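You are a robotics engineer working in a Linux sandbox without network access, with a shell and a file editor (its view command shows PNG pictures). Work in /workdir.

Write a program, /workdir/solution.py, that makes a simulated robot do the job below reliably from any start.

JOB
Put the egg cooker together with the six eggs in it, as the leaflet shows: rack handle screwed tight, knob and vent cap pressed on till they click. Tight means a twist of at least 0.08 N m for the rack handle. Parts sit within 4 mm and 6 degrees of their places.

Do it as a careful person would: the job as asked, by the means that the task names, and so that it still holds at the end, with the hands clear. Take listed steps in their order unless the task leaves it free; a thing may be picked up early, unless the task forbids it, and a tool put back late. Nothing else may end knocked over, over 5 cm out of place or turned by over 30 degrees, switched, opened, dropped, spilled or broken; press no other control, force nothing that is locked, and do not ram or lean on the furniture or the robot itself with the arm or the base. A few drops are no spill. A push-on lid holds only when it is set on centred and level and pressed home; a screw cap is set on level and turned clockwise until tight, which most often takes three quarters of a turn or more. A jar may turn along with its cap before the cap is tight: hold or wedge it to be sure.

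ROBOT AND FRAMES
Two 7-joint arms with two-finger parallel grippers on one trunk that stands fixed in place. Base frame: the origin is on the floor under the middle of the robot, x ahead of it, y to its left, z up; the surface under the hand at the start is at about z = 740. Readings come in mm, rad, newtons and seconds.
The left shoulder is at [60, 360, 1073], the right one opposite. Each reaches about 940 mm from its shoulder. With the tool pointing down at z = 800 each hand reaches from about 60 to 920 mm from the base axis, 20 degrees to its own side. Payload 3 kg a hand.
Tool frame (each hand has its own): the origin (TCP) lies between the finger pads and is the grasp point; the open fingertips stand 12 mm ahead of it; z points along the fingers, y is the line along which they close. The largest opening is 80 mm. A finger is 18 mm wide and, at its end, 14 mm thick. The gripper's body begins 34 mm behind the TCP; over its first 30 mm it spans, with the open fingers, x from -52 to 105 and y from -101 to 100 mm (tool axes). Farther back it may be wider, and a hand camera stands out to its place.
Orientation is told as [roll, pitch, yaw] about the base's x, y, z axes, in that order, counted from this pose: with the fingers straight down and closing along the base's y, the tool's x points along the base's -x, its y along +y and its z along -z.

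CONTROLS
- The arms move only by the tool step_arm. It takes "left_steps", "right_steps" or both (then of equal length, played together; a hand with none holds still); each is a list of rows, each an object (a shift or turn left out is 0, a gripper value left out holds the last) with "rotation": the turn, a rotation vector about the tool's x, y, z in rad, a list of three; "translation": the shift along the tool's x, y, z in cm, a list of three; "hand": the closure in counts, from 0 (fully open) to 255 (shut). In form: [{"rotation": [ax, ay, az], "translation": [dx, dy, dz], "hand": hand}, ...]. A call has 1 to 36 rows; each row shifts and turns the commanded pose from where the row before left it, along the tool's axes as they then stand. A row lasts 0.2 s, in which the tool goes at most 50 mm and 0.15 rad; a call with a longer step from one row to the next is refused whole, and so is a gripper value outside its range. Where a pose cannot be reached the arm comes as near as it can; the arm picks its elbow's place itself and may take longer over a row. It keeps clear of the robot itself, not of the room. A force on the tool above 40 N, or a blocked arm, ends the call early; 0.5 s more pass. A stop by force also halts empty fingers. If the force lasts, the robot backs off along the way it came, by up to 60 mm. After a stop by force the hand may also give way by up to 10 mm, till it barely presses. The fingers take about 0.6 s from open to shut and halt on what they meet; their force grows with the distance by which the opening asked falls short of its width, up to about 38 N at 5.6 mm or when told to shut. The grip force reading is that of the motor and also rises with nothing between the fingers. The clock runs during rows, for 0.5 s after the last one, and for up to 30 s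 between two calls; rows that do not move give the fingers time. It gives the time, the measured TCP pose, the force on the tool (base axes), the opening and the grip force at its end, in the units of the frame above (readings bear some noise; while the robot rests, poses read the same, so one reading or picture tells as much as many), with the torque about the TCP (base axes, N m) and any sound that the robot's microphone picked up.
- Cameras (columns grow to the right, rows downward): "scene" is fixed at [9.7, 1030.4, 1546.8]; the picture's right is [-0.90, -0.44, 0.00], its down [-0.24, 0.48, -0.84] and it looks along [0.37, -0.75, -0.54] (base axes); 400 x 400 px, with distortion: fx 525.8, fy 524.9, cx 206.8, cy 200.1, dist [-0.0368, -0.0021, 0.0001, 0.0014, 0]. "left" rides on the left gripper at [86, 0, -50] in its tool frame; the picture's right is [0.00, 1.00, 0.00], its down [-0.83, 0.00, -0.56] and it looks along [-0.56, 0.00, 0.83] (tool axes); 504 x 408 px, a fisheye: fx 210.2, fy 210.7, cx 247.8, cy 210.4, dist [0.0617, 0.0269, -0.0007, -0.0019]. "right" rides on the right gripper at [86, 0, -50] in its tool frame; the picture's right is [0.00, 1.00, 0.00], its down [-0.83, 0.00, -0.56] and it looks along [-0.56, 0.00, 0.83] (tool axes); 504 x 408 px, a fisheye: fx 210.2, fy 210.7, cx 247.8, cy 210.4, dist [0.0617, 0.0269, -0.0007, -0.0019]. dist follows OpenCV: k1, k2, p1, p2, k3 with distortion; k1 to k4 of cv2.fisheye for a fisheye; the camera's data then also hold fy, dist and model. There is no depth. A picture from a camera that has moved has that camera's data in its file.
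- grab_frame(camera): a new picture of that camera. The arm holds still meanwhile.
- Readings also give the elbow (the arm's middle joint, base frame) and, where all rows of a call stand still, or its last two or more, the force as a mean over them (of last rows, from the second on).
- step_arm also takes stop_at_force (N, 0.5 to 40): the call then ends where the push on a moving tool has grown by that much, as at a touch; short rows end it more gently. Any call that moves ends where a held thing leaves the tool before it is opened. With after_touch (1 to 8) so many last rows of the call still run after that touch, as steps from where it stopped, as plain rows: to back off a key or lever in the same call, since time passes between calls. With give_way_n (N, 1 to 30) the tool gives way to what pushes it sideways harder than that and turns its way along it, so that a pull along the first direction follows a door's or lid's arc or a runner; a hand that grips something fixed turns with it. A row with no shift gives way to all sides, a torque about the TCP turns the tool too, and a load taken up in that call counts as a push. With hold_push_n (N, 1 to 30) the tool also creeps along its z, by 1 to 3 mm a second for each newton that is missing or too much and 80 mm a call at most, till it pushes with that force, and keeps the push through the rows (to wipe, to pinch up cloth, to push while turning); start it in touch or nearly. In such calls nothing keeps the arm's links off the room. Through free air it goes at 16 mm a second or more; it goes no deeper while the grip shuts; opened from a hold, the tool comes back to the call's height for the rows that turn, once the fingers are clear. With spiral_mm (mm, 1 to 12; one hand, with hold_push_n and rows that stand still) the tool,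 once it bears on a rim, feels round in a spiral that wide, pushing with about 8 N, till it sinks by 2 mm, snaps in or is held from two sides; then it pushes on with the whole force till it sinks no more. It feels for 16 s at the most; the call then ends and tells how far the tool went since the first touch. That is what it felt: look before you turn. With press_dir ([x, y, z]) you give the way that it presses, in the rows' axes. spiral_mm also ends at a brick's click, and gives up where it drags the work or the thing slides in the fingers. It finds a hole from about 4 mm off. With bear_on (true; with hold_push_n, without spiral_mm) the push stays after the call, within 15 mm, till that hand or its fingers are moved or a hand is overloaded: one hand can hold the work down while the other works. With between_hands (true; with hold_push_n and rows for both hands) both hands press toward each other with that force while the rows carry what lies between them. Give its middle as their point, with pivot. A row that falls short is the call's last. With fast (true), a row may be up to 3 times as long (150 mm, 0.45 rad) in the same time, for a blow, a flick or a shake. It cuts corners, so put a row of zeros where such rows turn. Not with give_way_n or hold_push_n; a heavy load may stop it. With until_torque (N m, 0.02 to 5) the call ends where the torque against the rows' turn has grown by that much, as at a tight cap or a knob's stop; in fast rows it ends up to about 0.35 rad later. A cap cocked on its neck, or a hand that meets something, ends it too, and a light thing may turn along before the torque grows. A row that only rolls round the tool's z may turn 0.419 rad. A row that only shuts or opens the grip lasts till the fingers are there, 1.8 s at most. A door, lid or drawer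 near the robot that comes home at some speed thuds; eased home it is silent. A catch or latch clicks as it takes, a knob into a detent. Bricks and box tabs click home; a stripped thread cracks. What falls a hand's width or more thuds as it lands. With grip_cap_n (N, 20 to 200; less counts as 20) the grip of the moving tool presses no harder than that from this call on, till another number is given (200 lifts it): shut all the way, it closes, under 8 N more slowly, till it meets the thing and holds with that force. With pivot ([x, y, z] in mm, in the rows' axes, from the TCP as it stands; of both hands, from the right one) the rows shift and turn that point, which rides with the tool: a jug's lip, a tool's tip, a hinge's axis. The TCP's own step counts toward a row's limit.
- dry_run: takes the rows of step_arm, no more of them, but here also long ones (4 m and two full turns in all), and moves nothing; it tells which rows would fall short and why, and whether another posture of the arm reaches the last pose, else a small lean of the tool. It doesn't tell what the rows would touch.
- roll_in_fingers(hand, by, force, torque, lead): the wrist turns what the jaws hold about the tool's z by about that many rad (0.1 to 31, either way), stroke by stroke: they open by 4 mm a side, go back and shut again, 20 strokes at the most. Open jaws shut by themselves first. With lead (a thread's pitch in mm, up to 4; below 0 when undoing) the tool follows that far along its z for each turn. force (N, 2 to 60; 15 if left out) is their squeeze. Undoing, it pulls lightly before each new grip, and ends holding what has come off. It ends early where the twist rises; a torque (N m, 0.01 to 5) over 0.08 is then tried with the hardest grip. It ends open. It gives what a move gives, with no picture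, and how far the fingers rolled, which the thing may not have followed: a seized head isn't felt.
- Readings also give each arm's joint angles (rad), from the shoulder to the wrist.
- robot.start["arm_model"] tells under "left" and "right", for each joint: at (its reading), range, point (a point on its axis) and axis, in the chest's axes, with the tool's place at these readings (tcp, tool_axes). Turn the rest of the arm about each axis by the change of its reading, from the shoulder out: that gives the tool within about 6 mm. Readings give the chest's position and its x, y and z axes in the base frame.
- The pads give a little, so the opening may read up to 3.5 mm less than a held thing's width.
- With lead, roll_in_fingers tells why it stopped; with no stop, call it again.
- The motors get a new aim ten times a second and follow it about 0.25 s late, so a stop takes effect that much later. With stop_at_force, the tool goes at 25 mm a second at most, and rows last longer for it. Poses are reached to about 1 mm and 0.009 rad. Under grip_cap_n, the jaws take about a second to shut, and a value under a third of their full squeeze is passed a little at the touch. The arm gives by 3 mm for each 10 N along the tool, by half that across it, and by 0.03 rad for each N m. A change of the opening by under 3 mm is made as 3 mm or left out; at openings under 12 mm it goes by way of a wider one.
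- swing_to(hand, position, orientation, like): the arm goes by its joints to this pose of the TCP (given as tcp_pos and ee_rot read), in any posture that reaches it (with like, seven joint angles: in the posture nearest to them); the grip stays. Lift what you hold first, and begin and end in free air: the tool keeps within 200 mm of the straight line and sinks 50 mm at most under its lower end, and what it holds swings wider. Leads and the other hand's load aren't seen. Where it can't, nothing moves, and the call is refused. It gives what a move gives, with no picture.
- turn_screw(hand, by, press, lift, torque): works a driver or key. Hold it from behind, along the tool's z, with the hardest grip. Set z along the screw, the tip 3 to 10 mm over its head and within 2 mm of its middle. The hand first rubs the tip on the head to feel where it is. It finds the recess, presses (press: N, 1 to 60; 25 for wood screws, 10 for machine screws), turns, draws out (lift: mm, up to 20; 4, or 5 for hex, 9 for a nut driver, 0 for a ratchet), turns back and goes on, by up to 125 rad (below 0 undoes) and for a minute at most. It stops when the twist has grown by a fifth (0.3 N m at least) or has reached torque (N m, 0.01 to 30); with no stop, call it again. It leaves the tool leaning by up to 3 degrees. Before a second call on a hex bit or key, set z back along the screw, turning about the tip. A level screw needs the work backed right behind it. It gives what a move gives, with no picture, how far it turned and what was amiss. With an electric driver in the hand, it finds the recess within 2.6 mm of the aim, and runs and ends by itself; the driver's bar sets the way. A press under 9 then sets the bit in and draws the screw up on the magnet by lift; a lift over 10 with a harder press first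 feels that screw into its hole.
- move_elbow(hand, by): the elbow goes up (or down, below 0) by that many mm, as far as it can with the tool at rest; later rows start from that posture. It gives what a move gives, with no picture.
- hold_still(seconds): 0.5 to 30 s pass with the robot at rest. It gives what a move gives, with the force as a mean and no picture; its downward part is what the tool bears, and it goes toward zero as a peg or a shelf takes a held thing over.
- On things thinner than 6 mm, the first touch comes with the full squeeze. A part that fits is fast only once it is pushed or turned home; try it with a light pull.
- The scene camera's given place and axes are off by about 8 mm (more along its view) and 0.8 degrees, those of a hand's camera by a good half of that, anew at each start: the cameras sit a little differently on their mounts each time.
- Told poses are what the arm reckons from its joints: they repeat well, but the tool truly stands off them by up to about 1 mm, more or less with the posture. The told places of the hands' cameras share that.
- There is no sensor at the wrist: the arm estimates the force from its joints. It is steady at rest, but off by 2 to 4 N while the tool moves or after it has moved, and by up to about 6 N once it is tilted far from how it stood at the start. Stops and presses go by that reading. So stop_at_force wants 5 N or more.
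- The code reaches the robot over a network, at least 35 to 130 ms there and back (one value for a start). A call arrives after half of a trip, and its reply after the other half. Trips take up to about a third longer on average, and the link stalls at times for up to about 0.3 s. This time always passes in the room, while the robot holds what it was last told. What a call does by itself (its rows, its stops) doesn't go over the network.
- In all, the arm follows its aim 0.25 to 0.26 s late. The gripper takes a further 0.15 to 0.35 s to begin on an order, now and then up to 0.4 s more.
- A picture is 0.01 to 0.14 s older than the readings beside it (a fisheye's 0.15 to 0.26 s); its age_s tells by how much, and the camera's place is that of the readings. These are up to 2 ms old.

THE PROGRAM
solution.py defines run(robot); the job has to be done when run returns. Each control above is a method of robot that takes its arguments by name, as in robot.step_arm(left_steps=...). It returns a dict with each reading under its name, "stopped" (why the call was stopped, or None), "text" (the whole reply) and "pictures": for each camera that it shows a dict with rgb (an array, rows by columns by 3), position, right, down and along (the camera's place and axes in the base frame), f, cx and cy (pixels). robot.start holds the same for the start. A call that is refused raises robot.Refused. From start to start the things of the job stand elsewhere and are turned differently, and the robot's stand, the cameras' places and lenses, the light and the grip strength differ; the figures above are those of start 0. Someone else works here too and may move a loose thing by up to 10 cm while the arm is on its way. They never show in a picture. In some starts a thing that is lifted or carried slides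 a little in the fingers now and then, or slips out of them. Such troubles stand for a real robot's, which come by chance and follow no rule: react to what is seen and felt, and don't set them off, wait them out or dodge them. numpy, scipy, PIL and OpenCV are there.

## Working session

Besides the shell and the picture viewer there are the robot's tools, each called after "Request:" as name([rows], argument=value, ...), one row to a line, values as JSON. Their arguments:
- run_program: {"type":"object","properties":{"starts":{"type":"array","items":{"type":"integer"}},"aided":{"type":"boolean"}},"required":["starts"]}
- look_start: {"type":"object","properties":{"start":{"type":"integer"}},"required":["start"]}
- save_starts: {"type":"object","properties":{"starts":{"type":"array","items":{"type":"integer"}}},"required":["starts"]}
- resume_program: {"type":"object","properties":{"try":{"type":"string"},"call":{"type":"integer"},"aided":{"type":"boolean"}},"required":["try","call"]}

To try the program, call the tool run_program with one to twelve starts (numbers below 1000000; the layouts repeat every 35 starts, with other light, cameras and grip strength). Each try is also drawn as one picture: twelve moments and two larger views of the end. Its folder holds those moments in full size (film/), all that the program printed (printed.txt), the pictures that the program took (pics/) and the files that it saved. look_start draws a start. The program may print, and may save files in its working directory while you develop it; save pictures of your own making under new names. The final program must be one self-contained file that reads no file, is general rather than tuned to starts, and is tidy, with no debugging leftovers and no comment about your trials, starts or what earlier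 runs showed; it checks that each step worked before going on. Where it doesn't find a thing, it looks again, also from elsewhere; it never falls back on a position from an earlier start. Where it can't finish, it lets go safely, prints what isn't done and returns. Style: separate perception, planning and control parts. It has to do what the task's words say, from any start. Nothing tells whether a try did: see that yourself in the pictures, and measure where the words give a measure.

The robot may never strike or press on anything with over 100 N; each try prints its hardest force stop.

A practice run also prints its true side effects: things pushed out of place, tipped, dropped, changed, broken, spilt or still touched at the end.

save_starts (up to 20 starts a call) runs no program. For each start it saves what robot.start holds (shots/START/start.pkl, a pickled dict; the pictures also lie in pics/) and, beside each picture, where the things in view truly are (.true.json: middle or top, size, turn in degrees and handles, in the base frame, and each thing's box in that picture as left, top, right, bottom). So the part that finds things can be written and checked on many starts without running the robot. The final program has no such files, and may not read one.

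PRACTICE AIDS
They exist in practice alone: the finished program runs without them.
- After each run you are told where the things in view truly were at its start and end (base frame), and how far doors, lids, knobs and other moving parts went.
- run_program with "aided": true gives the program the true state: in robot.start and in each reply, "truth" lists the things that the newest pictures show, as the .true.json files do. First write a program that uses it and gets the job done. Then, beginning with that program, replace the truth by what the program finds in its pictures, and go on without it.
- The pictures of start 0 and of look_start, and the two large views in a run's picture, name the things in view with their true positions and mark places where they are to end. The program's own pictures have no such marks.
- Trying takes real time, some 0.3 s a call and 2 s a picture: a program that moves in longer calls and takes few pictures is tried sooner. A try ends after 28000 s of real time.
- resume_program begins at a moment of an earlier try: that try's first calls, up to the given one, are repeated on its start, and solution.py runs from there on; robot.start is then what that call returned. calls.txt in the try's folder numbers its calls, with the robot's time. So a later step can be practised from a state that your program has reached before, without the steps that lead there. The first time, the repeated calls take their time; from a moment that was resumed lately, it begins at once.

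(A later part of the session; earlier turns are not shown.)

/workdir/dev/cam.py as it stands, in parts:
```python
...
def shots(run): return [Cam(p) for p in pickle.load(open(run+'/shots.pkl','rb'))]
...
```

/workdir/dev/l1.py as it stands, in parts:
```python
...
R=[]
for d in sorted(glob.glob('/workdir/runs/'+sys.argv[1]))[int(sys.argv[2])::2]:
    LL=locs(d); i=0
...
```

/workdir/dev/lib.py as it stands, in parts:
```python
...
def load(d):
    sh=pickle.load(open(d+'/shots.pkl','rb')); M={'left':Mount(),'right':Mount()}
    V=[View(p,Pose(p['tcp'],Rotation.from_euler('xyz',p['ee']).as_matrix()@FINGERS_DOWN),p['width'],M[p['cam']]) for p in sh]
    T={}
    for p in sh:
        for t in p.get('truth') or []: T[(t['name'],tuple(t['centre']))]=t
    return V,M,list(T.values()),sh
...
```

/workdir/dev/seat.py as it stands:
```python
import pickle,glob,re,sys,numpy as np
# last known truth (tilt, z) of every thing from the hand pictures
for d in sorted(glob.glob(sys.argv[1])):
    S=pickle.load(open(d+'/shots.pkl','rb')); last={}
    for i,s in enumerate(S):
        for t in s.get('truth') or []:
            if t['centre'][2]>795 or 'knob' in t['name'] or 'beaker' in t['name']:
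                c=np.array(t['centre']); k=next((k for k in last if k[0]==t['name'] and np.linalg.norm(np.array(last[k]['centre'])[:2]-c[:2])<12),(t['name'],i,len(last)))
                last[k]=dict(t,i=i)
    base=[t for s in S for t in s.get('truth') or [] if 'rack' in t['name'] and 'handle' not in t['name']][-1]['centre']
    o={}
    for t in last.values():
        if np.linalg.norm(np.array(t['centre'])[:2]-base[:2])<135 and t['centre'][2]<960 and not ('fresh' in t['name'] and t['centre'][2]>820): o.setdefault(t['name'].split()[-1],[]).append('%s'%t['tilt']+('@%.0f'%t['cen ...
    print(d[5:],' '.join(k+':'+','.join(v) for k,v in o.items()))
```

Request:
run_program(starts=[16,21,22,23,0,1,2,3,5,6], aided=true)

```text
start 16: the program ran to its end; ended at 755 s after 343 calls; force stops 0; side effects: none; picture: runs/019_start16/film.png
truly, at the start (base frame, mm): egg cooker base middle [447.0, -110.0, 768.0], turned -90.0 degrees; egg rack middle [381.0, 139.0, 765.0], turned -87.0 degrees; fresh egg middle [376.0, -334.0, 772.0], turned -99.0 degrees; fresh egg middle [447.0, -346.0, 772.0], turned -99.0 degrees; fresh egg middle [366.0, -396.0, 772.0], turned -99.0 degrees; fresh egg middle [437.0, -407.0, 772.0], turned -99.0 degrees; fresh egg middle [356.0, -457.0, 772.0], turned -99.0 degrees; fresh egg middle [428.0, -468.0, 772.0], turned -99.0 degrees; upper tier middle [585.0, 146.0, 799.0], turned -88.0 degrees; poaching cup middle [701.0, -192.0, 756.0], turned -163.0 degrees; poaching cup middle [655.0, -100.0, 756.0], turned -122.0 degrees; poaching cup middle [712.0, -301.0, 756.0], turned -171.0 degrees; poaching cup middle [725.0, 85.0, 756.0], turned 98.0 degrees; cooker lid middle [579.0, -360.0, 778.0], turned -91.0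 degrees; water beaker middle [317.0, -264.0, 773.0], turned -156.0 degrees; rack handle middle [434.0, -248.0, 752.0], turned 175.0 degrees
truly, at the end (base frame, mm): egg cooker base middle [447.0, -111.0, 768.0], turned -88.0 degrees; egg rack middle [480.0, -110.0, 805.0], turned -88.0 degrees; fresh egg middle [517.0, -169.0, 813.0], turned -52.0 degrees; fresh egg middle [442.0, -52.0, 813.0], turned -77.0 degrees; fresh egg middle [447.0, -172.0, 813.0], turned -166.0 degrees; fresh egg middle [444.0, -112.0, 812.0], turned 93.0 degrees; upper tier middle [478.0, -110.0, 847.0], turned -88.0 degrees; poaching cup middle [447.0, -162.0, 878.0], turned -160.0 degrees; poaching cup middle [444.0, -61.0, 878.0], turned -156.0 degrees; poaching cup middle [510.0, -59.0, 878.0], turned -168.0 degrees; poaching cup middle [512.0, -160.0, 878.0], turned 91.0 degrees; cooker lid middle [477.0, -110.0, 914.0], turned -88.0 degrees; water beaker middle [367.0, -155.0, 787.0], turned -158.0 degrees; steam vent cap middle [477.0, -110.0, 954.0], turned -88.0 degrees; timer knob middle [367.0, -76.0, 779.0], turned -38.0 degrees; dye box middle [392.0, -555.0, 748.0], turned -2.0 degrees

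start 21: the program ran to its end; ended at 933 s after 426 calls; force stops 1, the hardest at 40 N; side effects: none; picture: runs/019_start21/film.png
truly, at the start (base frame, mm): egg cooker base middle [403.0, 39.0, 768.0], turned -91.0 degrees; egg rack middle [351.0, 293.0, 765.0], turned 178.0 degrees; fresh egg middle [288.0, -117.0, 768.0], turned 24.0 degrees; fresh egg middle [409.0, -187.0, 772.0], turned -93.0 degrees; fresh egg middle [334.0, -245.0, 772.0], turned -93.0 degrees; fresh egg middle [406.0, -249.0, 772.0], turned -93.0 degrees; fresh egg middle [253.0, -280.0, 768.0], turned -53.0 degrees; fresh egg middle [403.0, -311.0, 772.0], turned -93.0 degrees; upper tier middle [542.0, 290.0, 799.0], turned -92.0 degrees; poaching cup middle [564.0, 124.0, 756.0], turned 11.0 degrees; poaching cup middle [682.0, -102.0, 756.0], turned 125.0 degrees; poaching cup middle [567.0, -50.0, 756.0], turned -90.0 degrees; poaching cup middle [685.0, 233.0, 756.0], turned 87.0 degrees; cooker lid middle [541.0, -196.0, 778.0], turned 93.0 degrees; water beaker middle [432.0, -112.0, 773.0], turned -90.0 degrees; rack handle middle [379.0, -110.0, 752.0], turned -137.0 degrees
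truly, at the end (base frame, mm): egg cooker base middle [404.0, 38.0, 768.0], turned -91.0 degrees; egg rack middle [436.0, 36.0, 805.0], turned -90.0 degrees; fresh egg middle [401.0, 36.0, 813.0], turned -56.0 degrees; fresh egg middle [471.0, 36.0, 813.0], turned -68.0 degrees; fresh egg middle [401.0, -24.0, 813.0], turned -103.0 degrees; fresh egg middle [471.0, -23.0, 813.0], turned -75.0 degrees; upper tier middle [437.0, 38.0, 847.0], turned -91.0 degrees; poaching cup middle [405.0, 88.0, 878.0], turned -92.0 degrees; poaching cup middle [471.0, 88.0, 878.0], turned 123.0 degrees; poaching cup middle [405.0, -13.0, 878.0], turned -28.0 degrees; poaching cup middle [470.0, -14.0, 878.0], turned 106.0 degrees; cooker lid middle [438.0, 38.0, 914.0], turned 89.0 degrees; water beaker middle [322.0, -2.0, 787.0], turned -90.0 degrees; steam vent cap middle [438.0, 38.0, 954.0], turned -128.0 degrees; timer knob middle [326.0, 77.0, 779.0], turned -3.0 degrees; yolk ball middle [489.0, 492.0, 755.0], turned -90.0 degrees

start 22: the program ran to its end; ended at 828 s after 344 calls; force stops 0; side effects: none; picture: runs/019_start22/film.png
truly, at the start (base frame, mm): egg cooker base middle [611.0, -54.0, 768.0], turned -90.0 degrees; egg rack middle [525.0, 217.0, 765.0], turned -89.0 degrees; fresh egg middle [535.0, -276.0, 772.0], turned -102.0 degrees; fresh egg middle [606.0, -291.0, 772.0], turned -102.0 degrees; fresh egg middle [522.0, -337.0, 772.0], turned -102.0 degrees; fresh egg middle [593.0, -352.0, 772.0], turned -102.0 degrees; fresh egg middle [509.0, -397.0, 772.0], turned -102.0 degrees; fresh egg middle [580.0, -412.0, 772.0], turned -102.0 degrees; upper tier middle [738.0, 214.0, 799.0], turned 89.0 degrees; poaching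 cup middle [790.0, 42.0, 756.0], turned -94.0 degrees; poaching cup middle [767.0, -60.0, 756.0], turned -90.0 degrees; poaching cup middle [814.0, -146.0, 756.0], turned 100.0 degrees; poaching cup middle [883.0, -275.0, 756.0], turned 104.0 degrees; cooker lid middle [737.0, -322.0, 778.0], turned -88.0 degrees; water beaker middle [844.0, -39.0, 773.0], turned -166.0 degrees; rack handle middle [568.0, -196.0, 752.0], turned 159.0 degrees
truly, at the end (base frame, mm): egg cooker base middle [610.0, -53.0, 768.0], turned -89.0 degrees; egg rack middle [641.0, -53.0, 805.0], turned -89.0 degrees; fresh egg middle [606.0, -53.0, 813.0], turned 25.0 degrees; fresh egg middle [677.0, -113.0, 813.0], turned -57.0 degrees; fresh egg middle [676.0, 7.0, 813.0], turned -38.0 degrees; fresh egg middle [607.0, -113.0, 813.0], turned -168.0 degrees; fresh egg middle [606.0, 7.0, 812.0], turned -29.0 degrees; upper tier middle [644.0, -54.0, 847.0], turned 91.0 degrees; poaching cup middle [677.0, -3.0, 878.0], turned -98.0 degrees; poaching cup middle [678.0, -105.0, 878.0], turned 2.0 degrees; poaching cup middle [613.0, -105.0, 878.0], turned 102.0 degrees; poaching cup middle [611.0, -3.0, 878.0], turned -124.0 degrees; cooker lid middle [645.0, -55.0, 914.0], turned -89.0 degrees; water beaker middle [529.0, -95.0, 787.0], turned 171.0 degrees; steam vent cap middle [645.0, -55.0, 954.0], turned -111.0 degrees; timer knob middle [532.0, -16.0, 779.0], turned 19.0 degrees

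start 23: the program ran to its end; ended at 843 s after 373 calls; force stops 0; side effects: none; picture: runs/019_start23/film.png
truly, at the start (base frame, mm): egg cooker base middle [504.0, 48.0, 768.0], turned -94.0 degrees; egg rack middle [457.0, 290.0, 765.0], turned -87.0 degrees; fresh egg middle [673.0, 64.0, 768.0], turned 156.0 degrees; fresh egg middle [505.0, -184.0, 772.0], turned -95.0 degrees; fresh egg middle [428.0, -240.0, 772.0], turned -95.0 degrees; fresh egg middle [500.0, -246.0, 772.0], turned -95.0 degrees; fresh egg middle [347.0, -296.0, 768.0], turned -118.0 degrees; fresh egg middle [495.0, -308.0, 772.0], turned -95.0 degrees; upper tier middle [620.0, 311.0, 799.0], turned -90.0 degrees; poaching cup middle [677.0, 157.0, 756.0], turned -96.0 degrees; poaching cup middle [766.0, 163.0, 756.0], turned 73.0 degrees; poaching cup middle [683.0, -68.0, 756.0], turned -105.0 degrees; poaching cup middle [781.0, -21.0, 756.0], turned -82.0 degrees; cooker lid middle [634.0, -223.0, 778.0], turned -88.0 degrees; water beaker middle [795.0, -97.0, 773.0], turned 75.0 degrees; rack handle middle [440.0, -103.0, 752.0], turned -167.0 degrees
truly, at the end (base frame, mm): egg cooker base middle [503.0, 48.0, 768.0], turned -94.0 degrees; egg rack middle [535.0, 46.0, 805.0], turned -93.0 degrees; fresh egg middle [570.0, 44.0, 813.0], turned 151.0 degrees; fresh egg middle [573.0, 104.0, 812.0], turned -32.0 degrees; fresh egg middle [567.0, -16.0, 813.0], turned -143.0 degrees; fresh egg middle [503.0, 107.0, 813.0], turned -42.0 degrees; fresh egg middle [500.0, 47.0, 813.0], turned 111.0 degrees; fresh egg middle [497.0, -13.0, 813.0], turned -41.0 degrees; upper tier middle [536.0, 45.0, 847.0], turned -94.0 degrees; poaching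 cup middle [566.0, -8.0, 878.0], turned -99.0 degrees; poaching cup middle [573.0, 93.0, 878.0], turned 64.0 degrees; poaching cup middle [499.0, -1.0, 878.0], turned -48.0 degrees; poaching cup middle [507.0, 98.0, 878.0], turned -99.0 degrees; cooker lid middle [536.0, 45.0, 914.0], turned -94.0 degrees; water beaker middle [419.0, 14.0, 787.0], turned 71.0 degrees; steam vent cap middle [536.0, 45.0, 954.0], turned -173.0 degrees

start 0: the program ran to its end; ended at 744 s after 327 calls; force stops 5, the hardest at 40 N; side effects: none; picture: runs/019_start0/film.png
truly, at the start (base frame, mm): egg cooker base middle [447.0, -60.0, 768.0], turned -90.0 degrees; egg rack middle [400.0, 242.0, 765.0], turned -32.0 degrees; fresh egg middle [523.0, -288.0, 768.0], turned -126.0 degrees; fresh egg middle [440.0, -270.0, 772.0], turned -90.0 degrees; fresh egg middle [325.0, -234.0, 768.0], turned 74.0 degrees; fresh egg middle [510.0, -363.0, 768.0], turned -99.0 degrees; fresh egg middle [368.0, -394.0, 772.0], turned -90.0 degrees; fresh egg middle [440.0, -394.0, 772.0], turned -90.0 degrees; upper tier middle [647.0, 210.0, 799.0], turned 172.0 degrees; poaching cup middle [699.0, 73.0, 756.0], turned 172.0 degrees; poaching cup middle [611.0, -12.0, 756.0], turned -67.0 degrees; poaching cup middle [619.0, -133.0, 756.0], turned -97.0 degrees; poaching cup middle [731.0, -86.0, 756.0], turned 23.0 degrees; cooker lid middle [675.0, -305.0, 778.0], turned -81.0 degrees; water beaker middle [441.0, -202.0, 773.0], turned -85.0 degrees; rack handle middle [379.0, -185.0, 752.0], turned 109.0 degrees
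truly, at the end (base frame, mm): egg cooker base middle [452.0, -51.0, 768.0], turned -95.0 degrees; egg rack middle [400.0, 242.0, 765.0], turned -32.0 degrees; fresh egg middle [523.0, -288.0, 768.0], turned -126.0 degrees; fresh egg middle [440.0, -270.0, 772.0], turned -90.0 degrees; fresh egg middle [325.0, -234.0, 768.0], turned 74.0 degrees; fresh egg middle [510.0, -363.0, 768.0], turned -99.0 degrees; fresh egg middle [368.0, -394.0, 772.0], turned -90.0 degrees; fresh egg middle [440.0, -394.0, 772.0], turned -90.0 degrees; upper tier middle [647.0, 210.0, 799.0], turned 172.0 degrees; poaching cup middle [699.0, 73.0, 756.0], turned 172.0 degrees; poaching cup middle [611.0, -12.0, 756.0], turned -67.0 degrees; poaching cup middle [619.0, -133.0, 756.0], turned -97.0 degrees; poaching cup middle [731.0, -86.0, 756.0], turned 23.0 degrees; cooker lid middle [675.0, -305.0, 778.0], turned -81.0 degrees; water beaker middle [441.0, -202.0, 773.0], turned -85.0 degrees; rack handle middle [379.0, -185.0, 752.0], turned 109.0 degrees
Stopped: injected. Not in place: timer knob, water beaker, rack, rack handle, egg, upper tier, poaching cup, lid, vent cap.
While withdrawing: the timer knob slipped out of the fingers.

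start 1: the program ran to its end; ended at 889 s after 370 calls; force stops 0; side effects: none; picture: runs/019_start1/film.png
truly, at the start (base frame, mm): egg cooker base middle [397.0, 91.0, 768.0], turned -90.0 degrees; egg rack middle [357.0, 372.0, 765.0], turned -30.0 degrees; fresh egg middle [318.0, -119.0, 772.0], turned -90.0 degrees; fresh egg middle [390.0, -119.0, 772.0], turned -90.0 degrees; fresh egg middle [359.0, -309.0, 768.0], turned -91.0 degrees; fresh egg middle [390.0, -181.0, 772.0], turned -90.0 degrees; fresh egg middle [247.0, -286.0, 768.0], turned 109.0 degrees; fresh egg middle [390.0, -243.0, 772.0], turned -90.0 degrees; upper tier middle [597.0, 366.0, 799.0], turned 67.0 degrees; poaching cup middle [565.0, 182.0, 756.0], turned -99.0 degrees; poaching cup middle [592.0, 96.0, 756.0], turned -95.0 degrees; poaching cup middle [646.0, -79.0, 756.0], turned -179.0 degrees; poaching cup middle [600.0, 8.0, 756.0], turned 152.0 degrees; cooker lid middle [585.0, -231.0, 778.0], turned -3.0 degrees; water beaker middle [450.0, -87.0, 773.0], turned -85.0 degrees; rack handle middle [307.0, -52.0, 762.0], turned -104.0 degrees
truly, at the end (base frame, mm): egg cooker base middle [396.0, 91.0, 768.0], turned -90.0 degrees; egg rack middle [429.0, 90.0, 805.0], turned -88.0 degrees; fresh egg middle [465.0, 31.0, 813.0], turned -124.0 degrees; fresh egg middle [396.0, 29.0, 813.0], turned -107.0 degrees; fresh egg middle [394.0, 89.0, 812.0], turned 152.0 degrees; fresh egg middle [462.0, 151.0, 813.0], turned 65.0 degrees; fresh egg middle [464.0, 91.0, 812.0], turned -178.0 degrees; fresh egg middle [392.0, 149.0, 813.0], turned -135.0 degrees; upper tier middle [430.0, 90.0, 847.0], turned 90.0 degrees; poaching cup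 middle [463.0, 40.0, 878.0], turned -154.0 degrees; poaching cup middle [462.0, 141.0, 878.0], turned -85.0 degrees; poaching cup middle [397.0, 39.0, 878.0], turned 164.0 degrees; poaching cup middle [398.0, 140.0, 878.0], turned 145.0 degrees; cooker lid middle [431.0, 89.0, 914.0], turned 90.0 degrees; water beaker middle [315.0, 50.0, 787.0], turned -56.0 degrees; steam vent cap middle [431.0, 89.0, 954.0], turned -111.0 degrees

start 2: the program ran to its end; ended at 1103 s after 429 calls; force stops 0; side effects: none; picture: runs/019_start2/film.png
truly, at the start (base frame, mm): egg cooker base middle [497.0, 61.0, 768.0], turned -86.0 degrees; egg rack middle [469.0, 297.0, 765.0], turned -90.0 degrees; fresh egg middle [425.0, -176.0, 772.0], turned -87.0 degrees; fresh egg middle [497.0, -172.0, 772.0], turned -87.0 degrees; fresh egg middle [428.0, -237.0, 772.0], turned -87.0 degrees; fresh egg middle [500.0, -234.0, 772.0], turned -87.0 degrees; fresh egg middle [431.0, -299.0, 772.0], turned -87.0 degrees; fresh egg middle [776.0, -180.0, 768.0], turned -151.0 degrees; upper tier middle [635.0, 293.0, 799.0], turned -92.0 degrees; poaching cup middle [770.0, 286.0, 756.0], turned -110.0 degrees; poaching cup middle [684.0, 77.0, 756.0], turned -175.0 degrees; poaching cup middle [677.0, -15.0, 756.0], turned -92.0 degrees; poaching cup middle [786.0, -40.0, 756.0], turned -5.0 degrees; cooker lid middle [637.0, -222.0, 778.0], turned -88.0 degrees; water beaker middle [510.0, -95.0, 773.0], turned -80.0 degrees; rack handle middle [393.0, -98.0, 752.0], turned 116.0 degrees
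truly, at the end (base frame, mm): egg cooker base middle [498.0, 61.0, 768.0], turned -86.0 degrees; egg rack middle [530.0, 62.0, 805.0], turned -85.0 degrees; fresh egg middle [501.0, -1.0, 813.0], turned -21.0 degrees; fresh egg middle [496.0, 59.0, 813.0], turned 80.0 degrees; fresh egg middle [571.0, 5.0, 813.0], turned -22.0 degrees; fresh egg middle [490.0, 119.0, 812.0], turned -24.0 degrees; fresh egg middle [565.0, 65.0, 812.0], turned -145.0 degrees; upper tier middle [531.0, 64.0, 847.0], turned -86.0 degrees; poaching cup middle [495.0, 111.0, 878.0], turned -99.0 degrees; poaching cup middle [499.0, 13.0, 884.0], turned -176.0 degrees; poaching cup middle [560.0, 117.0, 878.0], turned -47.0 degrees; poaching cup middle [567.0, 16.0, 878.0], turned -14.0 degrees; cooker lid middle [533.0, 65.0, 914.0], turned -86.0 degrees; water beaker middle [419.0, 14.0, 787.0], turned -47.0 degrees; steam vent cap middle [533.0, 65.0, 954.0], turned -4.0 degrees; timer knob middle [417.0, 94.0, 779.0], turned -24.0 degrees

start 3: the program ran to its end; ended at 1511 s after 381 calls; force stops 0; side effects: none; picture: runs/019_start3/film.png
truly, at the start (base frame, mm): egg cooker base middle [555.0, -4.0, 768.0], turned -89.0 degrees; egg rack middle [504.0, 262.0, 765.0], turned -81.0 degrees; fresh egg middle [449.0, -229.0, 772.0], turned -90.0 degrees; fresh egg middle [521.0, -229.0, 772.0], turned -90.0 degrees; fresh egg middle [449.0, -291.0, 772.0], turned -90.0 degrees; fresh egg middle [521.0, -291.0, 772.0], turned -90.0 degrees; fresh egg middle [449.0, -353.0, 772.0], turned -90.0 degrees; fresh egg middle [521.0, -353.0, 772.0], turned -90.0 degrees; upper tier middle [696.0, 241.0, 799.0], turned -99.0 degrees; poaching cup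 middle [729.0, 81.0, 756.0], turned 9.0 degrees; poaching cup middle [716.0, -5.0, 756.0], turned -91.0 degrees; poaching cup middle [808.0, -33.0, 756.0], turned 108.0 degrees; poaching cup middle [817.0, -122.0, 756.0], turned 89.0 degrees; cooker lid middle [687.0, -272.0, 778.0], turned -88.0 degrees; water beaker middle [571.0, -155.0, 773.0], turned 28.0 degrees; rack handle middle [502.0, -148.0, 752.0], turned -16.0 degrees
truly, at the end (base frame, mm): egg cooker base middle [555.0, -4.0, 768.0], turned -90.0 degrees; egg rack middle [588.0, -5.0, 805.0], turned -90.0 degrees; fresh egg middle [449.0, -229.0, 772.0], turned -90.0 degrees; fresh egg middle [521.0, -229.0, 772.0], turned -90.0 degrees; fresh egg middle [449.0, -291.0, 772.0], turned -90.0 degrees; fresh egg middle [521.0, -291.0, 772.0], turned -90.0 degrees; fresh egg middle [449.0, -353.0, 772.0], turned -90.0 degrees; fresh egg middle [521.0, -353.0, 772.0], turned -90.0 degrees; upper tier middle [570.0, 240.0, 799.0], turned -73.0 degrees; poaching cup middle [729.0, 81.0, 756.0], turned 9.0 degrees; poaching cup middle [716.0, -5.0, 756.0], turned -91.0 degrees; poaching cup middle [808.0, -33.0, 756.0], turned 108.0 degrees; poaching cup middle [817.0, -122.0, 756.0], turned 89.0 degrees; cooker lid middle [687.0, -272.0, 778.0], turned -88.0 degrees; water beaker middle [493.0, -97.0, 773.0], turned 16.0 degrees; rack handle middle [501.0, -156.0, 752.0], turned -83.0 degrees
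Stopped: the hand met something on its way to the rack handle. Not in place: water beaker, rack handle, egg, upper tier, poaching cup, lid, vent cap.

start 5: the program ran to its end; ended at 723 s after 311 calls; force stops 0; side effects: none; picture: runs/019_start5/film.png
truly, at the start (base frame, mm): egg cooker base middle [547.0, -59.0, 768.0], turned -90.0 degrees; egg rack middle [489.0, 195.0, 765.0], turned -88.0 degrees; fresh egg middle [483.0, -296.0, 772.0], turned -93.0 degrees; fresh egg middle [555.0, -299.0, 772.0], turned -93.0 degrees; fresh egg middle [480.0, -358.0, 772.0], turned -93.0 degrees; fresh egg middle [552.0, -361.0, 772.0], turned -93.0 degrees; fresh egg middle [477.0, -420.0, 772.0], turned -93.0 degrees; fresh egg middle [549.0, -423.0, 772.0], turned -93.0 degrees; upper tier middle [700.0, 164.0, 799.0], turned -4.0 degrees; poaching cup middle [775.0, 24.0, 756.0], turned -113.0 degrees; poaching cup middle [711.0, -109.0, 756.0], turned 46.0 degrees; poaching cup middle [820.0, -314.0, 756.0], turned 71.0 degrees; poaching cup middle [806.0, -139.0, 756.0], turned -88.0 degrees; cooker lid middle [687.0, -322.0, 778.0], turned -88.0 degrees; water beaker middle [570.0, -222.0, 773.0], turned -93.0 degrees; rack handle middle [514.0, -218.0, 752.0], turned 83.0 degrees
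truly, at the end (base frame, mm): egg cooker base middle [548.0, -60.0, 768.0], turned -90.0 degrees; egg rack middle [507.0, 59.0, 800.0], turned -89.0 degrees; fresh egg middle [483.0, -296.0, 772.0], turned -93.0 degrees; fresh egg middle [555.0, -299.0, 772.0], turned -93.0 degrees; fresh egg middle [480.0, -358.0, 772.0], turned -93.0 degrees; fresh egg middle [552.0, -361.0, 772.0], turned -93.0 degrees; fresh egg middle [477.0, -420.0, 772.0], turned -93.0 degrees; fresh egg middle [549.0, -423.0, 772.0], turned -93.0 degrees; upper tier middle [700.0, 164.0, 799.0], turned -4.0 degrees; poaching cup middle [775.0, 24.0, 756.0], turned -113.0 degrees; poaching cup middle [711.0, -109.0, 756.0], turned 46.0 degrees; poaching cup middle [820.0, -314.0, 756.0], turned 71.0 degrees; poaching cup middle [806.0, -139.0, 756.0], turned -88.0 degrees; cooker lid middle [687.0, -322.0, 778.0], turned -88.0 degrees; water beaker middle [467.0, -101.0, 787.0], turned -91.0 degrees; rack handle middle [507.0, -216.0, 752.0], turned 151.0 degrees
Stopped: the fingers missed the rack. Not in place: rack, rack handle, egg, upper tier, poaching cup, lid, vent cap.

start 6: the program ran to its end; ended at 2037 s after 570 calls; force stops 0; side effects: none; picture: runs/019_start6/film.png
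truly, at the start (base frame, mm): egg cooker base middle [590.0, 10.0, 768.0], turned -80.0 degrees; egg rack middle [573.0, 253.0, 765.0], turned -83.0 degrees; fresh egg middle [489.0, -167.0, 768.0], turned 63.0 degrees; fresh egg middle [605.0, -222.0, 772.0], turned -89.0 degrees; fresh egg middle [534.0, -285.0, 772.0], turned -89.0 degrees; fresh egg middle [555.0, -156.0, 768.0], turned 179.0 degrees; fresh egg middle [535.0, -347.0, 772.0], turned -89.0 degrees; fresh egg middle [607.0, -346.0, 772.0], turned -89.0 degrees; upper tier middle [777.0, 251.0, 799.0], turned -8.0 degrees; poaching cup middle [859.0, -2.0, 756.0], turned 125.0 degrees; poaching cup middle [771.0, 7.0, 756.0], turned -95.0 degrees; poaching cup middle [770.0, -102.0, 756.0], turned -66.0 degrees; poaching cup middle [867.0, -135.0, 756.0], turned -1.0 degrees; cooker lid middle [737.0, -272.0, 778.0], turned -88.0 degrees; water beaker middle [627.0, -147.0, 773.0], turned -90.0 degrees; rack handle middle [462.0, -247.0, 752.0], turned 155.0 degrees
truly, at the end (base frame, mm): egg cooker base middle [589.0, 10.0, 768.0], turned -80.0 degrees; egg rack middle [621.0, 14.0, 807.0], turned -80.0 degrees; fresh egg middle [515.0, -107.0, 761.0], turned -60.0 degrees; fresh egg middle [586.0, 8.0, 814.0], turned -80.0 degrees; fresh egg middle [534.0, -285.0, 772.0], turned -89.0 degrees; fresh egg middle [654.0, 19.0, 815.0], turned 66.0 degrees; fresh egg middle [535.0, -347.0, 772.0], turned -89.0 degrees; fresh egg middle [555.0, 156.0, 761.0], turned 2.0 degrees; upper tier middle [777.0, 251.0, 799.0], turned -8.0 degrees; poaching cup middle [874.0, -55.0, 756.0], turned 123.0 degrees; poaching cup middle [771.0, 7.0, 756.0], turned -95.0 degrees; poaching cup middle [770.0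, -102.0, 756.0], turned -66.0 degrees; poaching cup middle [867.0, -135.0, 756.0], turned -1.0 degrees; cooker lid middle [737.0, -272.0, 778.0], turned -88.0 degrees; water beaker middle [517.0, -43.0, 787.0], turned -90.0 degrees; rack handle middle [620.0, 14.0, 845.0], turned 121.0 degrees
Stopped: there is no way to go on with the timer knob. Not in place: timer knob, egg, upper tier, poaching cup, lid, vent cap.
```

```bash
cd /workdir; for s in 16 21 22 23 0 1 2 3 5 6; do d=runs/019_start$s; echo "== $d" $(grep "^> LEAN" $d/log.txt|cut -c8-); grep -n "TROUBLE\|INJECT\|leant" $d/log.txt | grep -v "injected\|slipped out" | sed 's/> //; s/TROUBLE //; s/; the commanded.*//' | cut -c1-110 | awk -F: '{k=$0; sub(/^[0-9]+:/,"",k); if(k==p){n++}else{if(p)print l (n?" x" n+1:""); l=$0; p=k; n=0}} END{print l (n?" x" n+1:"")}'; done; python3 dev/seat.py 'runs/019_*' | cut -c1-200
```

```text
== runs/019_start16 2.7 1.1 2.6 1.5 1.4 2.5

== runs/019_start21 1.9 2.5 4.2 0.7 1.8 1.7 1.9
183:stopped in row 5 (left hand): the held thing left the tool
347:the egg has shifted
391:the fingers missed the egg
409:the egg has shifted
== runs/019_start22 1.2 0.6 1.4 1.4 1.0 2.1

== runs/019_start23 1.7 1.0 1.7 4.9 1.2 1.2 0.6
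242:stopped in row 4 (left hand): the held thing left the tool
246:the left arm fell short
== runs/019_start0
44:INJECT timer knob [389. -28. 813.] fall 63 None
70:the fingers missed the timer knob
180:the timer knob doesn't go into its seat x4
423:INJECT timer knob [358. -36. 797.] fall 48 None
533:the timer knob doesn't go into its seat
536:INJECT timer knob [375. -24. 796.] fall 47 None
== runs/019_start1 0.7 1.0 1.0 0.6 2.3 2.1
69:INJECT water beaker [381. -52. 799.] fall 26 None
182:INJECT egg [517. -67. 794.] fall 26 None
306:INJECT egg [ 322. -152.  794.] fall 26 None
== runs/019_start2 2.2 2.7 2.4 2.6 1.5 1.5
344:the upper tier isn't where it was
400:INJECT poaching cup [651. 187. 823.] fall 67 None
445:INJECT poaching cup [538.  10. 905.] fall 149 None
586:INJECT lid [ 547. -149.  930.] fall 152 None
645:INJECT vent cap [406. 252. 773.] fall 26 None
== runs/019_start3
70:INJECT water beaker [ 483. -103.  809.] fall 36 None
170:INJECT upper tier [556. 240. 825.] fall 26 None
190:the water beaker isn't where it was
251:there is no way to go on with the water beaker
319:the water beaker isn't where it was
350:the hand met something on its way to the rack handle
418:there is no way to go on with the water beaker
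493:the fingers missed the water beaker
566:there is no way to go on with the water beaker
629:the hand met something on its way to the rack handle x2
== runs/019_start5
43:INJECT timer knob [708. -24. 792.] fall 43 None
118:INJECT rack [513.  29. 855.] fall 89 None
200:stopped in row 5 (right hand): the held thing left the tool
232:the fingers missed the rack x7
== runs/019_start6 1.8 3.0 14.2
38:the poaching cup isn't where it was
61:INJECT timer knob [669. -31. 812.] fall 63 None
220:INJECT egg [ 506. -134.  794.] fall 26 None
353:INJECT egg [564. 186. 794.] fall 26 None
409:the egg doesn't go into its seat
422:the egg didn't stay where it was set down
487:there is no way to go on with the timer knob x7
019_start0 
019_start1 beaker:0 rack:0 handle:0@843 egg:0,0,1,2,1,0 tier:0 cup:0,0,0,0 lid:0
019_start16 beaker:0 rack:0 handle:0@843 egg:2,1,0,1,0,0 tier:0 cup:0,0,0,0 lid:0
019_start2 beaker:0 rack:0 handle:0@843 egg:1,0,1,1,1,1 tier:0 cup:0,0,33,0 lid:0
019_start21 beaker:0 rack:0 handle:0@843 egg:1,0,2,4,1,1,174 tier:0 cup:0,0,0,0 lid:0
019_start22 beaker:0 rack:0 handle:0@843 egg:0,1,1,0,1,1 tier:0 cup:0,0,0,0 lid:0
019_start23 beaker:0 rack:0 handle:0@843 egg:2,1,1,1,2,1 tier:0 cup:0,0,0,0 lid:0
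019_start3 beaker:43 rack:0
019_start5 rack:20
019_start6 beaker:0 rack:1 handle:1@845 egg:9,1
```

```bash
cd /workdir; sed -n '180,440p' runs/019_start21/log.txt | grep -n "plan\|find\|RECON\|ENDS\|TROUBLE\|held\|shot\|stopped\|SEATED" | grep -v "locate" | awk 'BEGIN{FS=":"} {print}' | sed 's/np.float64//g; s/array//g' | grep -v "^[0-9]*:#[0-9]* shot" | cut -c1-190 | head -60; grep -n "40\.\|force on the tool" runs/019_start21/log.txt | grep stopped | cut -c1-250; for s in 23 1 6; do grep -n "ENDS\|RECON" runs/019_start$s/log.txt | sed 's/np.float64//g; s/array//g'; done
```

```text
3:#120 step l 25  t327.4 [283.3, -250.9, 798.8] [-0.3, 29.9, -20.4] F [0.8, 0.2, -2.2] w 17.4 g 0.1 stopped in row 5 (left hand): the held thing left the tool; the commanded pose is now the 
4:> TROUBLE stopped in row 5 (left hand): the held thing left the tool; the commanded pose is now the measured one
6:> TROUBLE the egg slipped out of the fingers
16:> find egg 0.5 [ 268.4 -238.5  760.3] 1.52
17:> plan egg seat left 18.9 [(4.5, ([ 407., -187.,  776.]), 10, -55), (3.0, ([469.,  35., 819.]), 10, -30)]
27:>   held egg [0.78 0.7  0.6 ] [-0.9 -0.7 -1.1] [0.2 0.1 0. ]
30:#134 step l 13 {'stop_at_force': 5} t357.6 [472.4, 35.7, 817.5] [0.3, 9.6, -29.9] F [0.3, -0.4, 1.0] w 41.1 g 18.0 stopped in row 10 (left hand): touch 
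37:> SEATED egg True [-0.3   0.3   0.43] 3.3 q3 0.424
45:> plan egg seat left 24.8 [(6.0, ([ 403., -249.,  775.]), 0, -64), (12.0, ([399.,  97., 818.]), 0, -100)]
55:>   held egg [0.49 0.39 0.38] [-0.5 -1.6  0. ] [ 1.6 -0.1  0. ]
58:#150 step l 13 {'stop_at_force': 5} t387.6 [400.9, 96.4, 820.3] [1.5, 0.2, -100.0] F [2.5, -0.9, 0.3] w 41.6 g 17.9 stopped in row 9 (left hand): touch 
65:> SEATED egg True [-0.4   0.6   0.23] 1.9 q3 0.714
73:> plan egg seat left 25.7 [(9.0, ([401.,  95., 819.]), 4, -100), (12.0, ([401.,  96., 819.]), 0, -100)]
83:>   held egg [0.84 0.4  0.34] [ 0.4 -1.9 -0.7] [-1.2  0.1  0. ]
86:#166 step l 13 {'stop_at_force': 5} t413.2 [401.2, 95.3, 819.2] [-0.9, -0.2, -100.0] F [1.1, -1.0, -0.1] w 41.6 g 17.9 stopped in row 12 (left hand): touch 
93:> SEATED egg True [0.   0.3  0.13] 2.3 q3 0.792
101:> plan egg seat left 22.5 [(6.0, ([ 404., -310.,  776.]), 0, -59), (6.0, ([471.,  96., 819.]), 0, -70)]
112:>   held egg [0.8  0.72 0.65] [ 1.  -1.  -1.3] [0.7 0.3 0. ]
115:#183 step l 13 {'stop_at_force': 5} t445.6 [471.8, 96.3, 817.9] [0.5, 0.2, -70.2] F [0.1, -4.3, -1.6] w 41.6 g 18.9 stopped in row 12 (left hand): touch 
122:> SEATED egg True [-0.4   1.5  -0.57] 1.3 q3 0.86
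130:> plan egg seat left 22.6 [(4.5, ([ 332., -246.,  776.]), 10, -60), (9.0, ([401., -23., 819.]), 10, -70)]
144:>   held egg [0.89 0.81 0.71] [ 1.4 -1.3 -0.5] [-0.4  0.1 -0.1]
147:#203 step l 13 {'stop_at_force': 5} t489.0 [402.5, -26.4, 817.2] [-0.7, 10.2, -69.5] F [2.0, 1.6, -0.9] w 41.6 g 17.8 stopped in row 11 (left hand): touch 
154:> SEATED egg True [-0.2  -0.    0.13] 1.9 q3 0.677
162:> plan egg SHIFT left 16.2 [(4.5, ([ 268., -238.,  760.]), 30, -29), (18.0, ([340., 285., 761.]), 30, -29)]
165:>   RECONSIDERED egg 0 0.58 0.58 [ 5.4 -1.9 -0.4] 87
166:>   ENDS [(0.44, ([0.3 , 0.93, 0.2 ])), (0.35, ([-0.36, -0.93,  0.01]))]
168:> TROUBLE the egg has shifted
176:> plan egg SHIFT right 14.5 [(9.0, ([ 271., -238.,  764.]), 35, -14), (18.0, ([342., 285., 764.]), 36, -17)]
180:>   RECONSIDERED egg 0 0.56 0.56 [ 5.4 -2.6 -0.7] 78
181:>   ENDS [(0.42, ([0.25, 0.91, 0.32])), (0.34, ([-0.2 , -0.95, -0.24]))]
184:#219 step r 10 {'stop_at_force': 8} t523.8 [276.3, -241.1, 763.5] [12.3, 32.2, -2.1] F [1.2, 3.1, 0.1] w 66.9 g 0.0 stopped in row 10 (right hand): touch 
191:>   held egg [0.77 0.7  0.6 ] [ 2.  -1.8 -0.2] [ 0.3 -0.  -0.1]
193:#227 step r 9 {'stop_at_force': 5} t539.9 [343.7, 286.4, 763.5] [-5.8, 35.9, -19.2] F [4.1, 6.1, 1.3] w 53.0 g 17.8 stopped in row 8 (right hand): touch 
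200:> plan egg seat right 16.6 [(18.0, ([334., 286., 767.]), 17, 239), (4.5, ([476., -27., 815.]), 70, -40)]
204:>   ENDS [(0.79, ([ 0.56,  0.81, -0.16])), (0.62, ([-0.57, -0.8 ,  0.2 ]))]
208:#237 step r 1 {'grip_cap_n': 20} t558.8 [336.2, 284.5, 795.9] [-0.6, -27.6, -124.6] F [2.6, 2.6, 2.3] w 0.0 g 0.0 stopped in row 1 (right hand): the force on the tool passed its limit at
212:> TROUBLE the fingers missed the egg
223:> plan egg seat left 13.5 [(18.0, ([334., 288., 766.]), 30, -123), (3.0, ([471., -28., 815.]), 70, -80)]
228:>   ENDS [(0.59, ([ 0.56,  0.8 , -0.22])), (0.74, ([-0.55, -0.77,  0.31]))]
230:> TROUBLE the egg has shifted
122:#83 step l 6 {'hold_push_n': 8, 'press_dir': [-0.9996925868405067, 0.019934324248470636, 0.014742948582040491], 'spiral_mm': 4} t183.2 [432.5, 32.7, 863.2] [-40.9, 89.3, -172.0] F [1.1, -2.5, -1.4] w 26.4 g 28.1 stopped in row 6 (left hand): it s
387:#237 step r 1 {'grip_cap_n': 20} t558.8 [336.2, 284.5, 795.9] [-0.6, -27.6, -124.6] F [2.6, 2.6, 2.3] w 0.0 g 0.0 stopped in row 1 (right hand): the force on the tool passed its limit at 40 N (the readings are from after the stop); the commanded 
461:#282 step r 13 {'stop_at_force': 5} t658.2 [476.3, -28.0, 817.0] [0.0, 69.8, -40.0] F [1.4, 4.4, 0.7] w 41.6 g 18.7 stopped in row 9 (right hand): touch [('stops so far', '1, the hardest at 40 N')]
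462:#283 step r 7 {'stop_at_force': 5} t659.4 [476.4, -28.1, 817.0] [-0.3, 70.3, -40.5] F [-2.5, 4.7, 1.9] w 41.6 g 18.4 stopped in row 3 (right hand): touch [('stops so far', '1, the hardest at 40 N')]
614:#380 step l 17 {'stop_at_force': 5} t851.4 [404.9, 88.5, 899.5] [-0.3, -0.4, -40.5] F [1.2, -0.9, -0.4] w 55.7 g 17.3 stopped in row 14 (left hand): touch [('stops so far', '1, the hardest at 40 N')]
302:>   RECONSIDERED egg 0.06 0.78 0.7 [-0.7 -1.1 -2.5] 6
359:>   RECONSIDERED egg 0.06 0.71 0.59 [-0.8 -0.8 -2. ] 17
390:>   RECONSIDERED egg 0 0.75 0.75 [-0.8 -1.7 -0.2] 0
88:>   RECONSIDERED water beaker 0 0.58 0.58 [0.4 0.4 0.1] 0
208:>   RECONSIDERED egg 0 0.64 0.64 [0.2 0.5 0.1] 0
325:>   RECONSIDERED egg 0 0.8 0.8 [ 0.1  0.  -0.1] 101
326:>   ENDS [(0.59, ([-0.87,  0.46, -0.18])), (0.55, ([ 0.87, -0.45,  0.23]))]
372:>   RECONSIDERED egg 0.06 0.66 0.56 [-0.2  0.3  2. ] 13
```

```bash
cd /workdir; sed -n '378,470p' runs/019_start21/log.txt | sed 's/np.float64//g; s/array//g; s/; the commanded.*//; s/\[(.stops so far.*//' | grep -v "^>   locate \(rack\|base\|poach\|lid\|upper\|water\|vent\)" | cut -c1-170 | sed -n '1,14p;24,62p'; cat > dev/tr.py <<'E'
import pickle,sys,numpy as np
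# tr.py run name [from to]: the truth of a kind of thing wherever it changed
r,name=sys.argv[1:3]; S=pickle.load(open('/workdir/runs/'+r.replace('_','_start')+'/shots.pkl','rb')); seen=[]
for i,s in enumerate(S):
    for t in s.get('truth') or []:
        k=(*t['centre'],t['tilt'])
        if name in t['name'] and not any(np.abs(np.subtract(k,o)).max()<=2 for o in seen):
            seen.append(k)
            if len(sys.argv)<4 or int(sys.argv[3])<=i<=int(sys.argv[4]): print(i,t['centre'],'tilt',t['tilt'],'yaw',t['yaw'],end=' | ')
print()
E
python3 dev/tr.py 019_21 fresh 30 200
```

```text
>   locate egg 0.73 [-6.8 -0.4 -0.1] [-0.   0.  -9.9]
> plan egg seat right 16.6 [(18.0, ([334., 286., 767.]), 17, 239), (4.5, ([476., -27., 815.]), 70, -40)]
#232 step r 36  t551.9 [333.8, 285.4, 856.6] [0.9, -16.9, -128.6] F [1.2, 2.0, 1.3] w 53.0 g 0.0  
#233 step r 5  t553.5 [333.4, 284.9, 805.9] [-0.6, -16.8, -121.3] F [-0.1, 3.0, 1.2] w 53.0 g 0.1  
#234 shot 57 right 
>   ENDS [(0.79, ([ 0.56,  0.81, -0.16])), (0.62, ([-0.57, -0.8 ,  0.2 ]))]
>   locate egg 0.88 [-0. -0. -0.] [-0.  -0.  -0.1]
#235 step r 3  t554.9 [335.1, 285.6, 803.0] [-0.7, -27.5, -123.9] F [1.4, 4.2, 1.0] w 53.0 g 0.1  
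#236 step r 9 {'stop_at_force': 8} t556.3 [334.3, 283.8, 789.9] [-0.6, -27.8, -124.4] F [2.3, 4.3, 1.3] w 53.0 g 0.0  [('right hand out of reach, approached as far as the
#237 step r 1 {'grip_cap_n': 20} t558.8 [336.2, 284.5, 795.9] [-0.6, -27.6, -124.6] F [2.6, 2.6, 2.3] w 0.0 g 0.0 stopped in row 1 (right hand): the force on the tool pas
#238 step r 1  t559.9 [336.2, 284.5, 795.9] [-0.6, -27.6, -124.6] F [2.8, 2.6, 1.7] w 53.2 g 0.0  
#239 step r 5  t561.5 [336.7, 284.6, 815.2] [-0.6, -27.6, -124.6] F [1.4, 5.4, 1.7] w 53.2 g 0.0  
#240 step r 3  t562.6 [337.1, 284.8, 840.5] [-0.6, -27.5, -124.6] F [0.5, 3.6, 2.1] w 53.2 g 0.2  
> TROUBLE the fingers missed the egg
#248 step l 21  t585.8 [333.4, 288.0, 813.0] [10.0, -28.7, -125.8] F [1.1, 0.3, -0.8] w 53.5 g 0.0  
#249 shot 60 left 
>   ENDS [(0.59, ([ 0.56,  0.8 , -0.22])), (0.74, ([-0.55, -0.77,  0.31]))]
>   locate egg 0.77 [ 0. -0. -0.] [0.  0.  0.2]
> TROUBLE the egg has shifted
#250 step l 12  t589.0 [334.0, 288.3, 1020.4] [10.0, -28.7, -125.8] F [2.5, 1.2, 0.9] w 53.5 g 0.0  
#251 step l 18  t593.3 [431.1, 339.8, 1009.4] [-0.1, 15.1, -0.1] F [1.6, -1.1, -0.2] w 79.4 g 0.0  
#252 shot 61 left 
#253 step l 11  t596.3 [684.4, 273.8, 1054.5] [0.1, 15.0, -70.0] F [0.1, -2.2, -2.7] w 79.4 g 0.1  
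#254 shot 62 left 
#255 step l 9  t598.9 [706.2, 106.7, 1063.2] [0.0, 8.2, -9.9] F [0.9, -0.5, -1.3] w 79.4 g 0.0  
#256 shot 63 left 
#257 step l 20  t603.6 [454.8, 192.5, 1060.1] [0.2, 10.2, -150.1] F [0.4, 0.0, -1.8] w 79.4 g 0.0  
#258 shot 64 left 
#259 step l 26  t609.5 [413.4, 114.9, 1009.6] [0.1, 15.2, 40.2] F [0.5, -1.4, -1.4] w 79.4 g 0.1  
#260 shot 65 left 
#261 step l 11  t612.5 [399.5, 520.1, 1080.1] [-0.1, -0.2, 0.0] F [0.6, -0.8, -1.5] w 79.4 g 0.1  
#262 step r 6  t614.3 [430.0, -339.6, 1009.4] [-0.1, 14.8, 0.2] F [-0.1, 2.0, 3.2] w 79.2 g 0.0  
#263 shot 66 right 
#264 step r 11  t617.2 [684.5, -275.5, 1054.2] [0.4, 14.9, 69.9] F [0.9, 3.2, 1.9] w 79.2 g 0.2  
#265 shot 67 right 
#266 step r 9  t619.6 [706.4, -106.3, 1062.7] [-0.3, 7.6, 9.9] F [0.9, 3.3, 0.4] w 79.2 g 0.1  
#267 shot 68 right 
#268 step r 20  t624.3 [454.4, -192.3, 1061.3] [0.1, 10.0, 150.2] F [1.8, 3.7, 1.3] w 79.2 g 0.0  
#269 shot 69 right 
#270 step r 26  t630.2 [413.9, -114.6, 1009.6] [-0.2, 15.3, -40.0] F [2.5, 2.6, 2.7] w 79.2 g 0.1  
#271 shot 70 right 
>   locate egg 0.63 [4.3 0.4 0. ] [-0.  -0.  -1.7]
> plan egg seat right 18.4 [(18.0, ([337., 285., 767.]), 10, 50), (4.5, ([475., -27., 815.]), 70, -40)]
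#272 step r 18  t640.7 [339.4, 286.0, 811.7] [10.0, -2.0, 49.1] F [0.7, 2.8, 0.3] w 53.7 g 0.1  
#273 step r 2  t641.6 [337.8, 285.5, 812.9] [10.0, -2.0, 49.1] F [2.0, 3.3, 0.7] w 53.7 g 0.1  
#274 shot 71 right 
>   ENDS [(0.67, ([-0.56, -0.8 ,  0.2 ])), (0.62, ([ 0.57,  0.81, -0.13]))]
>   locate egg 0.78 [-0.  0.  0.] [0.  0.  0.2]
#275 step r 2  t642.8 [333.9, 283.0, 808.2] [11.0, -7.6, 51.8] F [1.2, 3.8, 0.4] w 53.7 g 0.0  
#276 step r 10 {'stop_at_force': 8} t645.4 [333.3, 284.2, 767.6] [11.1, -7.8, 51.4] F [1.0, 3.2, 3.1] w 53.7 g 0.0  
#277 step r 1 {'grip_cap_n': 20} t646.7 [333.2, 284.3, 767.9] [11.1, -7.8, 51.4] F [0.5, 3.3, 3.2] w 41.6 g 18.9  
#278 step r 4  t648.1 [334.4, 284.0, 782.5] [11.1, -7.8, 51.4] F [0.0, 3.6, 0.9] w 41.6 g 18.9  
#279 step r 28  t654.4 [478.8, -35.3, 838.4] [-0.5, 70.2, -40.6] F [-0.1, 3.3, 1.7] w 41.6 g 18.7  
31 [273.0, -239.0, 761.0] tilt 94 yaw -23.0 | 33 [479.0, 36.0, 839.0] tilt 1 yaw -69.0 | 34 [471.0, 36.0, 813.0] tilt 0 yaw -69.0 | 37 [395.0, 107.0, 838.0] tilt 0 yaw -129.0 | 38 [401.0, 96.0, 813.0] tilt 4 yaw -125.0 | 45 [475.0, 105.0, 838.0] tilt 1 yaw -104.0 | 46 [471.0, 96.0, 813.0] tilt 1 yaw -104.0 | 49 [394.0, -28.0, 839.0] tilt 1 yaw -103.0 | 50 [401.0, -24.0, 813.0] tilt 1 yaw -103.0 | 55 [339.0, 286.0, 781.0] tilt 111 yaw -21.0 | 56 [334.0, 286.0, 761.0] tilt 97 yaw -28.0 | 72 [473.0, -31.0, 835.0] tilt 175 yaw -74.0 | 73 [471.0, -23.0, 813.0] tilt 174 yaw -75.0 | 
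```

```bash
cd /workdir; sed -n '445,586p' runs/019_start2/log.txt | sed 's/np.float64//g; s/array//g; s/; the commanded.*//; s/\[(.stops so far.*//' | grep "^>\|shot" | grep -v "^>   locate \(rack\|base\|lid\|water\|vent\|egg\|upper\)" | cut -c1-150 | awk '/shot/{printf "[%s] ",$3; next}{print}' | head -50; python3 dev/tr.py 019_2 poach 58 200
```

```text
> INJECT poaching cup [538.  10. 905.] fall 149 None
> TROUBLE injected
> TROUBLE the poaching cup slipped out of the fingers
[69] [70] >   locate poaching cup 0.47 [-0.2 -2.2  0. ] [ 0.  0. -0.]
> find poaching cup 0.19 [767.5 -35.7 775.9] 0.94
[71] [72] > find poaching cup 0.2 [569.2  13.1 878.8] 0.0
[73] [74] [75] [76] [77] [78] [79] [80] [81] [82] >   locate poaching cup 0.57 [-1. -1.  0.] [ 0.  0. -0.]
>   locate poaching cup 0.48 [1.1 0.3 0. ] [ 0.   0.  -0.1]
> find poaching cup 0.31 [568.2  12.2 878.8] 0.0
[83] [84] > find poaching cup 0.26 [568.2  12.9 878.8] 0.0
> plan poaching cup seat right 20.5 [(4.5, ([568.,  13., 900.]), 0, 13), (4.5, ([502.,   9., 900.]), 0, 13)]
[85] >   RECONSIDERED poaching cup 0 0.37 0.37 [-0.   0.3  1.3] 0
>   locate poaching cup 0.32 [ 0.3  0.1 -0.1] [ 0.  0. -0.]
[86] >   held poaching cup [0.22 0.13 0.04] [0. 0. 0.] [0. 0. 0.]
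>   touch 1.7
[87] >   locate poaching cup 0.19 [0.5 0.7 0.3] [0.4 0.7 0. ]
> SEATED poaching cup False [ 0.1 -0.   1.7] 0.3 q3 0.564
[88] [89] >   locate poaching cup 0.4 [ 0.5 -0.5  1.9] [-4.1  0.   0.1]
> plan poaching cup seat right 21.7 [(12.0, ([677., -17., 777.]), 0, 139), (4.5, ([561., 113., 899.]), 0, 183)]
[90] >   locate poaching cup 0.62 [ 0.4  1.5 -0.2] [0.  0.  4.8]
[91] >   held poaching cup [0.64 0.56 0.47] [ 0.5 -0.7 -0.4] [-0.1  0.5  0. ]
>   touch 0.2
[92] >   locate poaching cup 0.67 [-0.6 -0.1 -0.7] [-0. -1.  0.]
> SEATED poaching cup True [ 0.5 -0.3 -0.5] 1.0 q3 0.916
> plan poaching cup seat right 21.9 [(18.0, ([786., -42., 777.]), 0, 23), (4.5, ([566.,  16., 899.]), 0, 13)]
[93] >   locate poaching cup 0.67 [ 0.4  1.4 -0.2] [ 0.   0.  -0.7]
[94] >   held poaching cup [0.58 0.5  0.4 ] [-0.2 -0.1 -0.5] [ 0.3 -0.   0. ]
>   touch 0.2
[95] >   locate poaching cup 0.74 [ 0.3 -0.2 -0.4] [-0.2  0.8 -0. ]
> SEATED poaching cup True [-0.4  0.3 -0.1] 0.7 q3 0.471
> plan lid seat right 28.4 [(18.0, ([ 637., -223.,  803.]), 0, 2), (18.0, ([530.,  62., 939.]), 0, 3)]
[96] [97] >   locate poaching cup 0.63 [ 0.1 -1.  -1. ] [-3.2 -0.8  0.1]
>   locate poaching cup 0.37 [0.2 0.3 1.1] [1.6 3.6 0. ]
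>   locate poaching cup 0.54 [ 0.3  1.8 -2.3] [-4.5  2.3  0. ]
>   locate poaching cup 0.59 [-0.3 -0.1 -0.5] [ 0.5  3.3 -0.1]
[98] > INJECT lid [ 547. -149.  930.] fall 152 None
63 [663.0, 205.0, 756.0] tilt 0 yaw -106.0 | 66 [496.0, 110.0, 909.0] tilt 1 yaw -100.0 | 67 [495.0, 109.0, 878.0] tilt 0 yaw -99.0 | 69 [564.0, 15.0, 884.0] tilt 34 yaw -175.0 | 86 [497.0, 11.0, 913.0] tilt 34 yaw -175.0 | 87 [497.0, 11.0, 884.0] tilt 35 yaw -176.0 | 91 [559.0, 113.0, 910.0] tilt 0 yaw -48.0 | 92 [560.0, 115.0, 878.0] tilt 0 yaw -48.0 | 94 [566.0, 16.0, 909.0] tilt 0 yaw -15.0 | 95 [566.0, 14.0, 878.0] tilt 0 yaw -15.0 | 106 [497.0, 11.0, 884.0] tilt 32 yaw -177.0 | 
```

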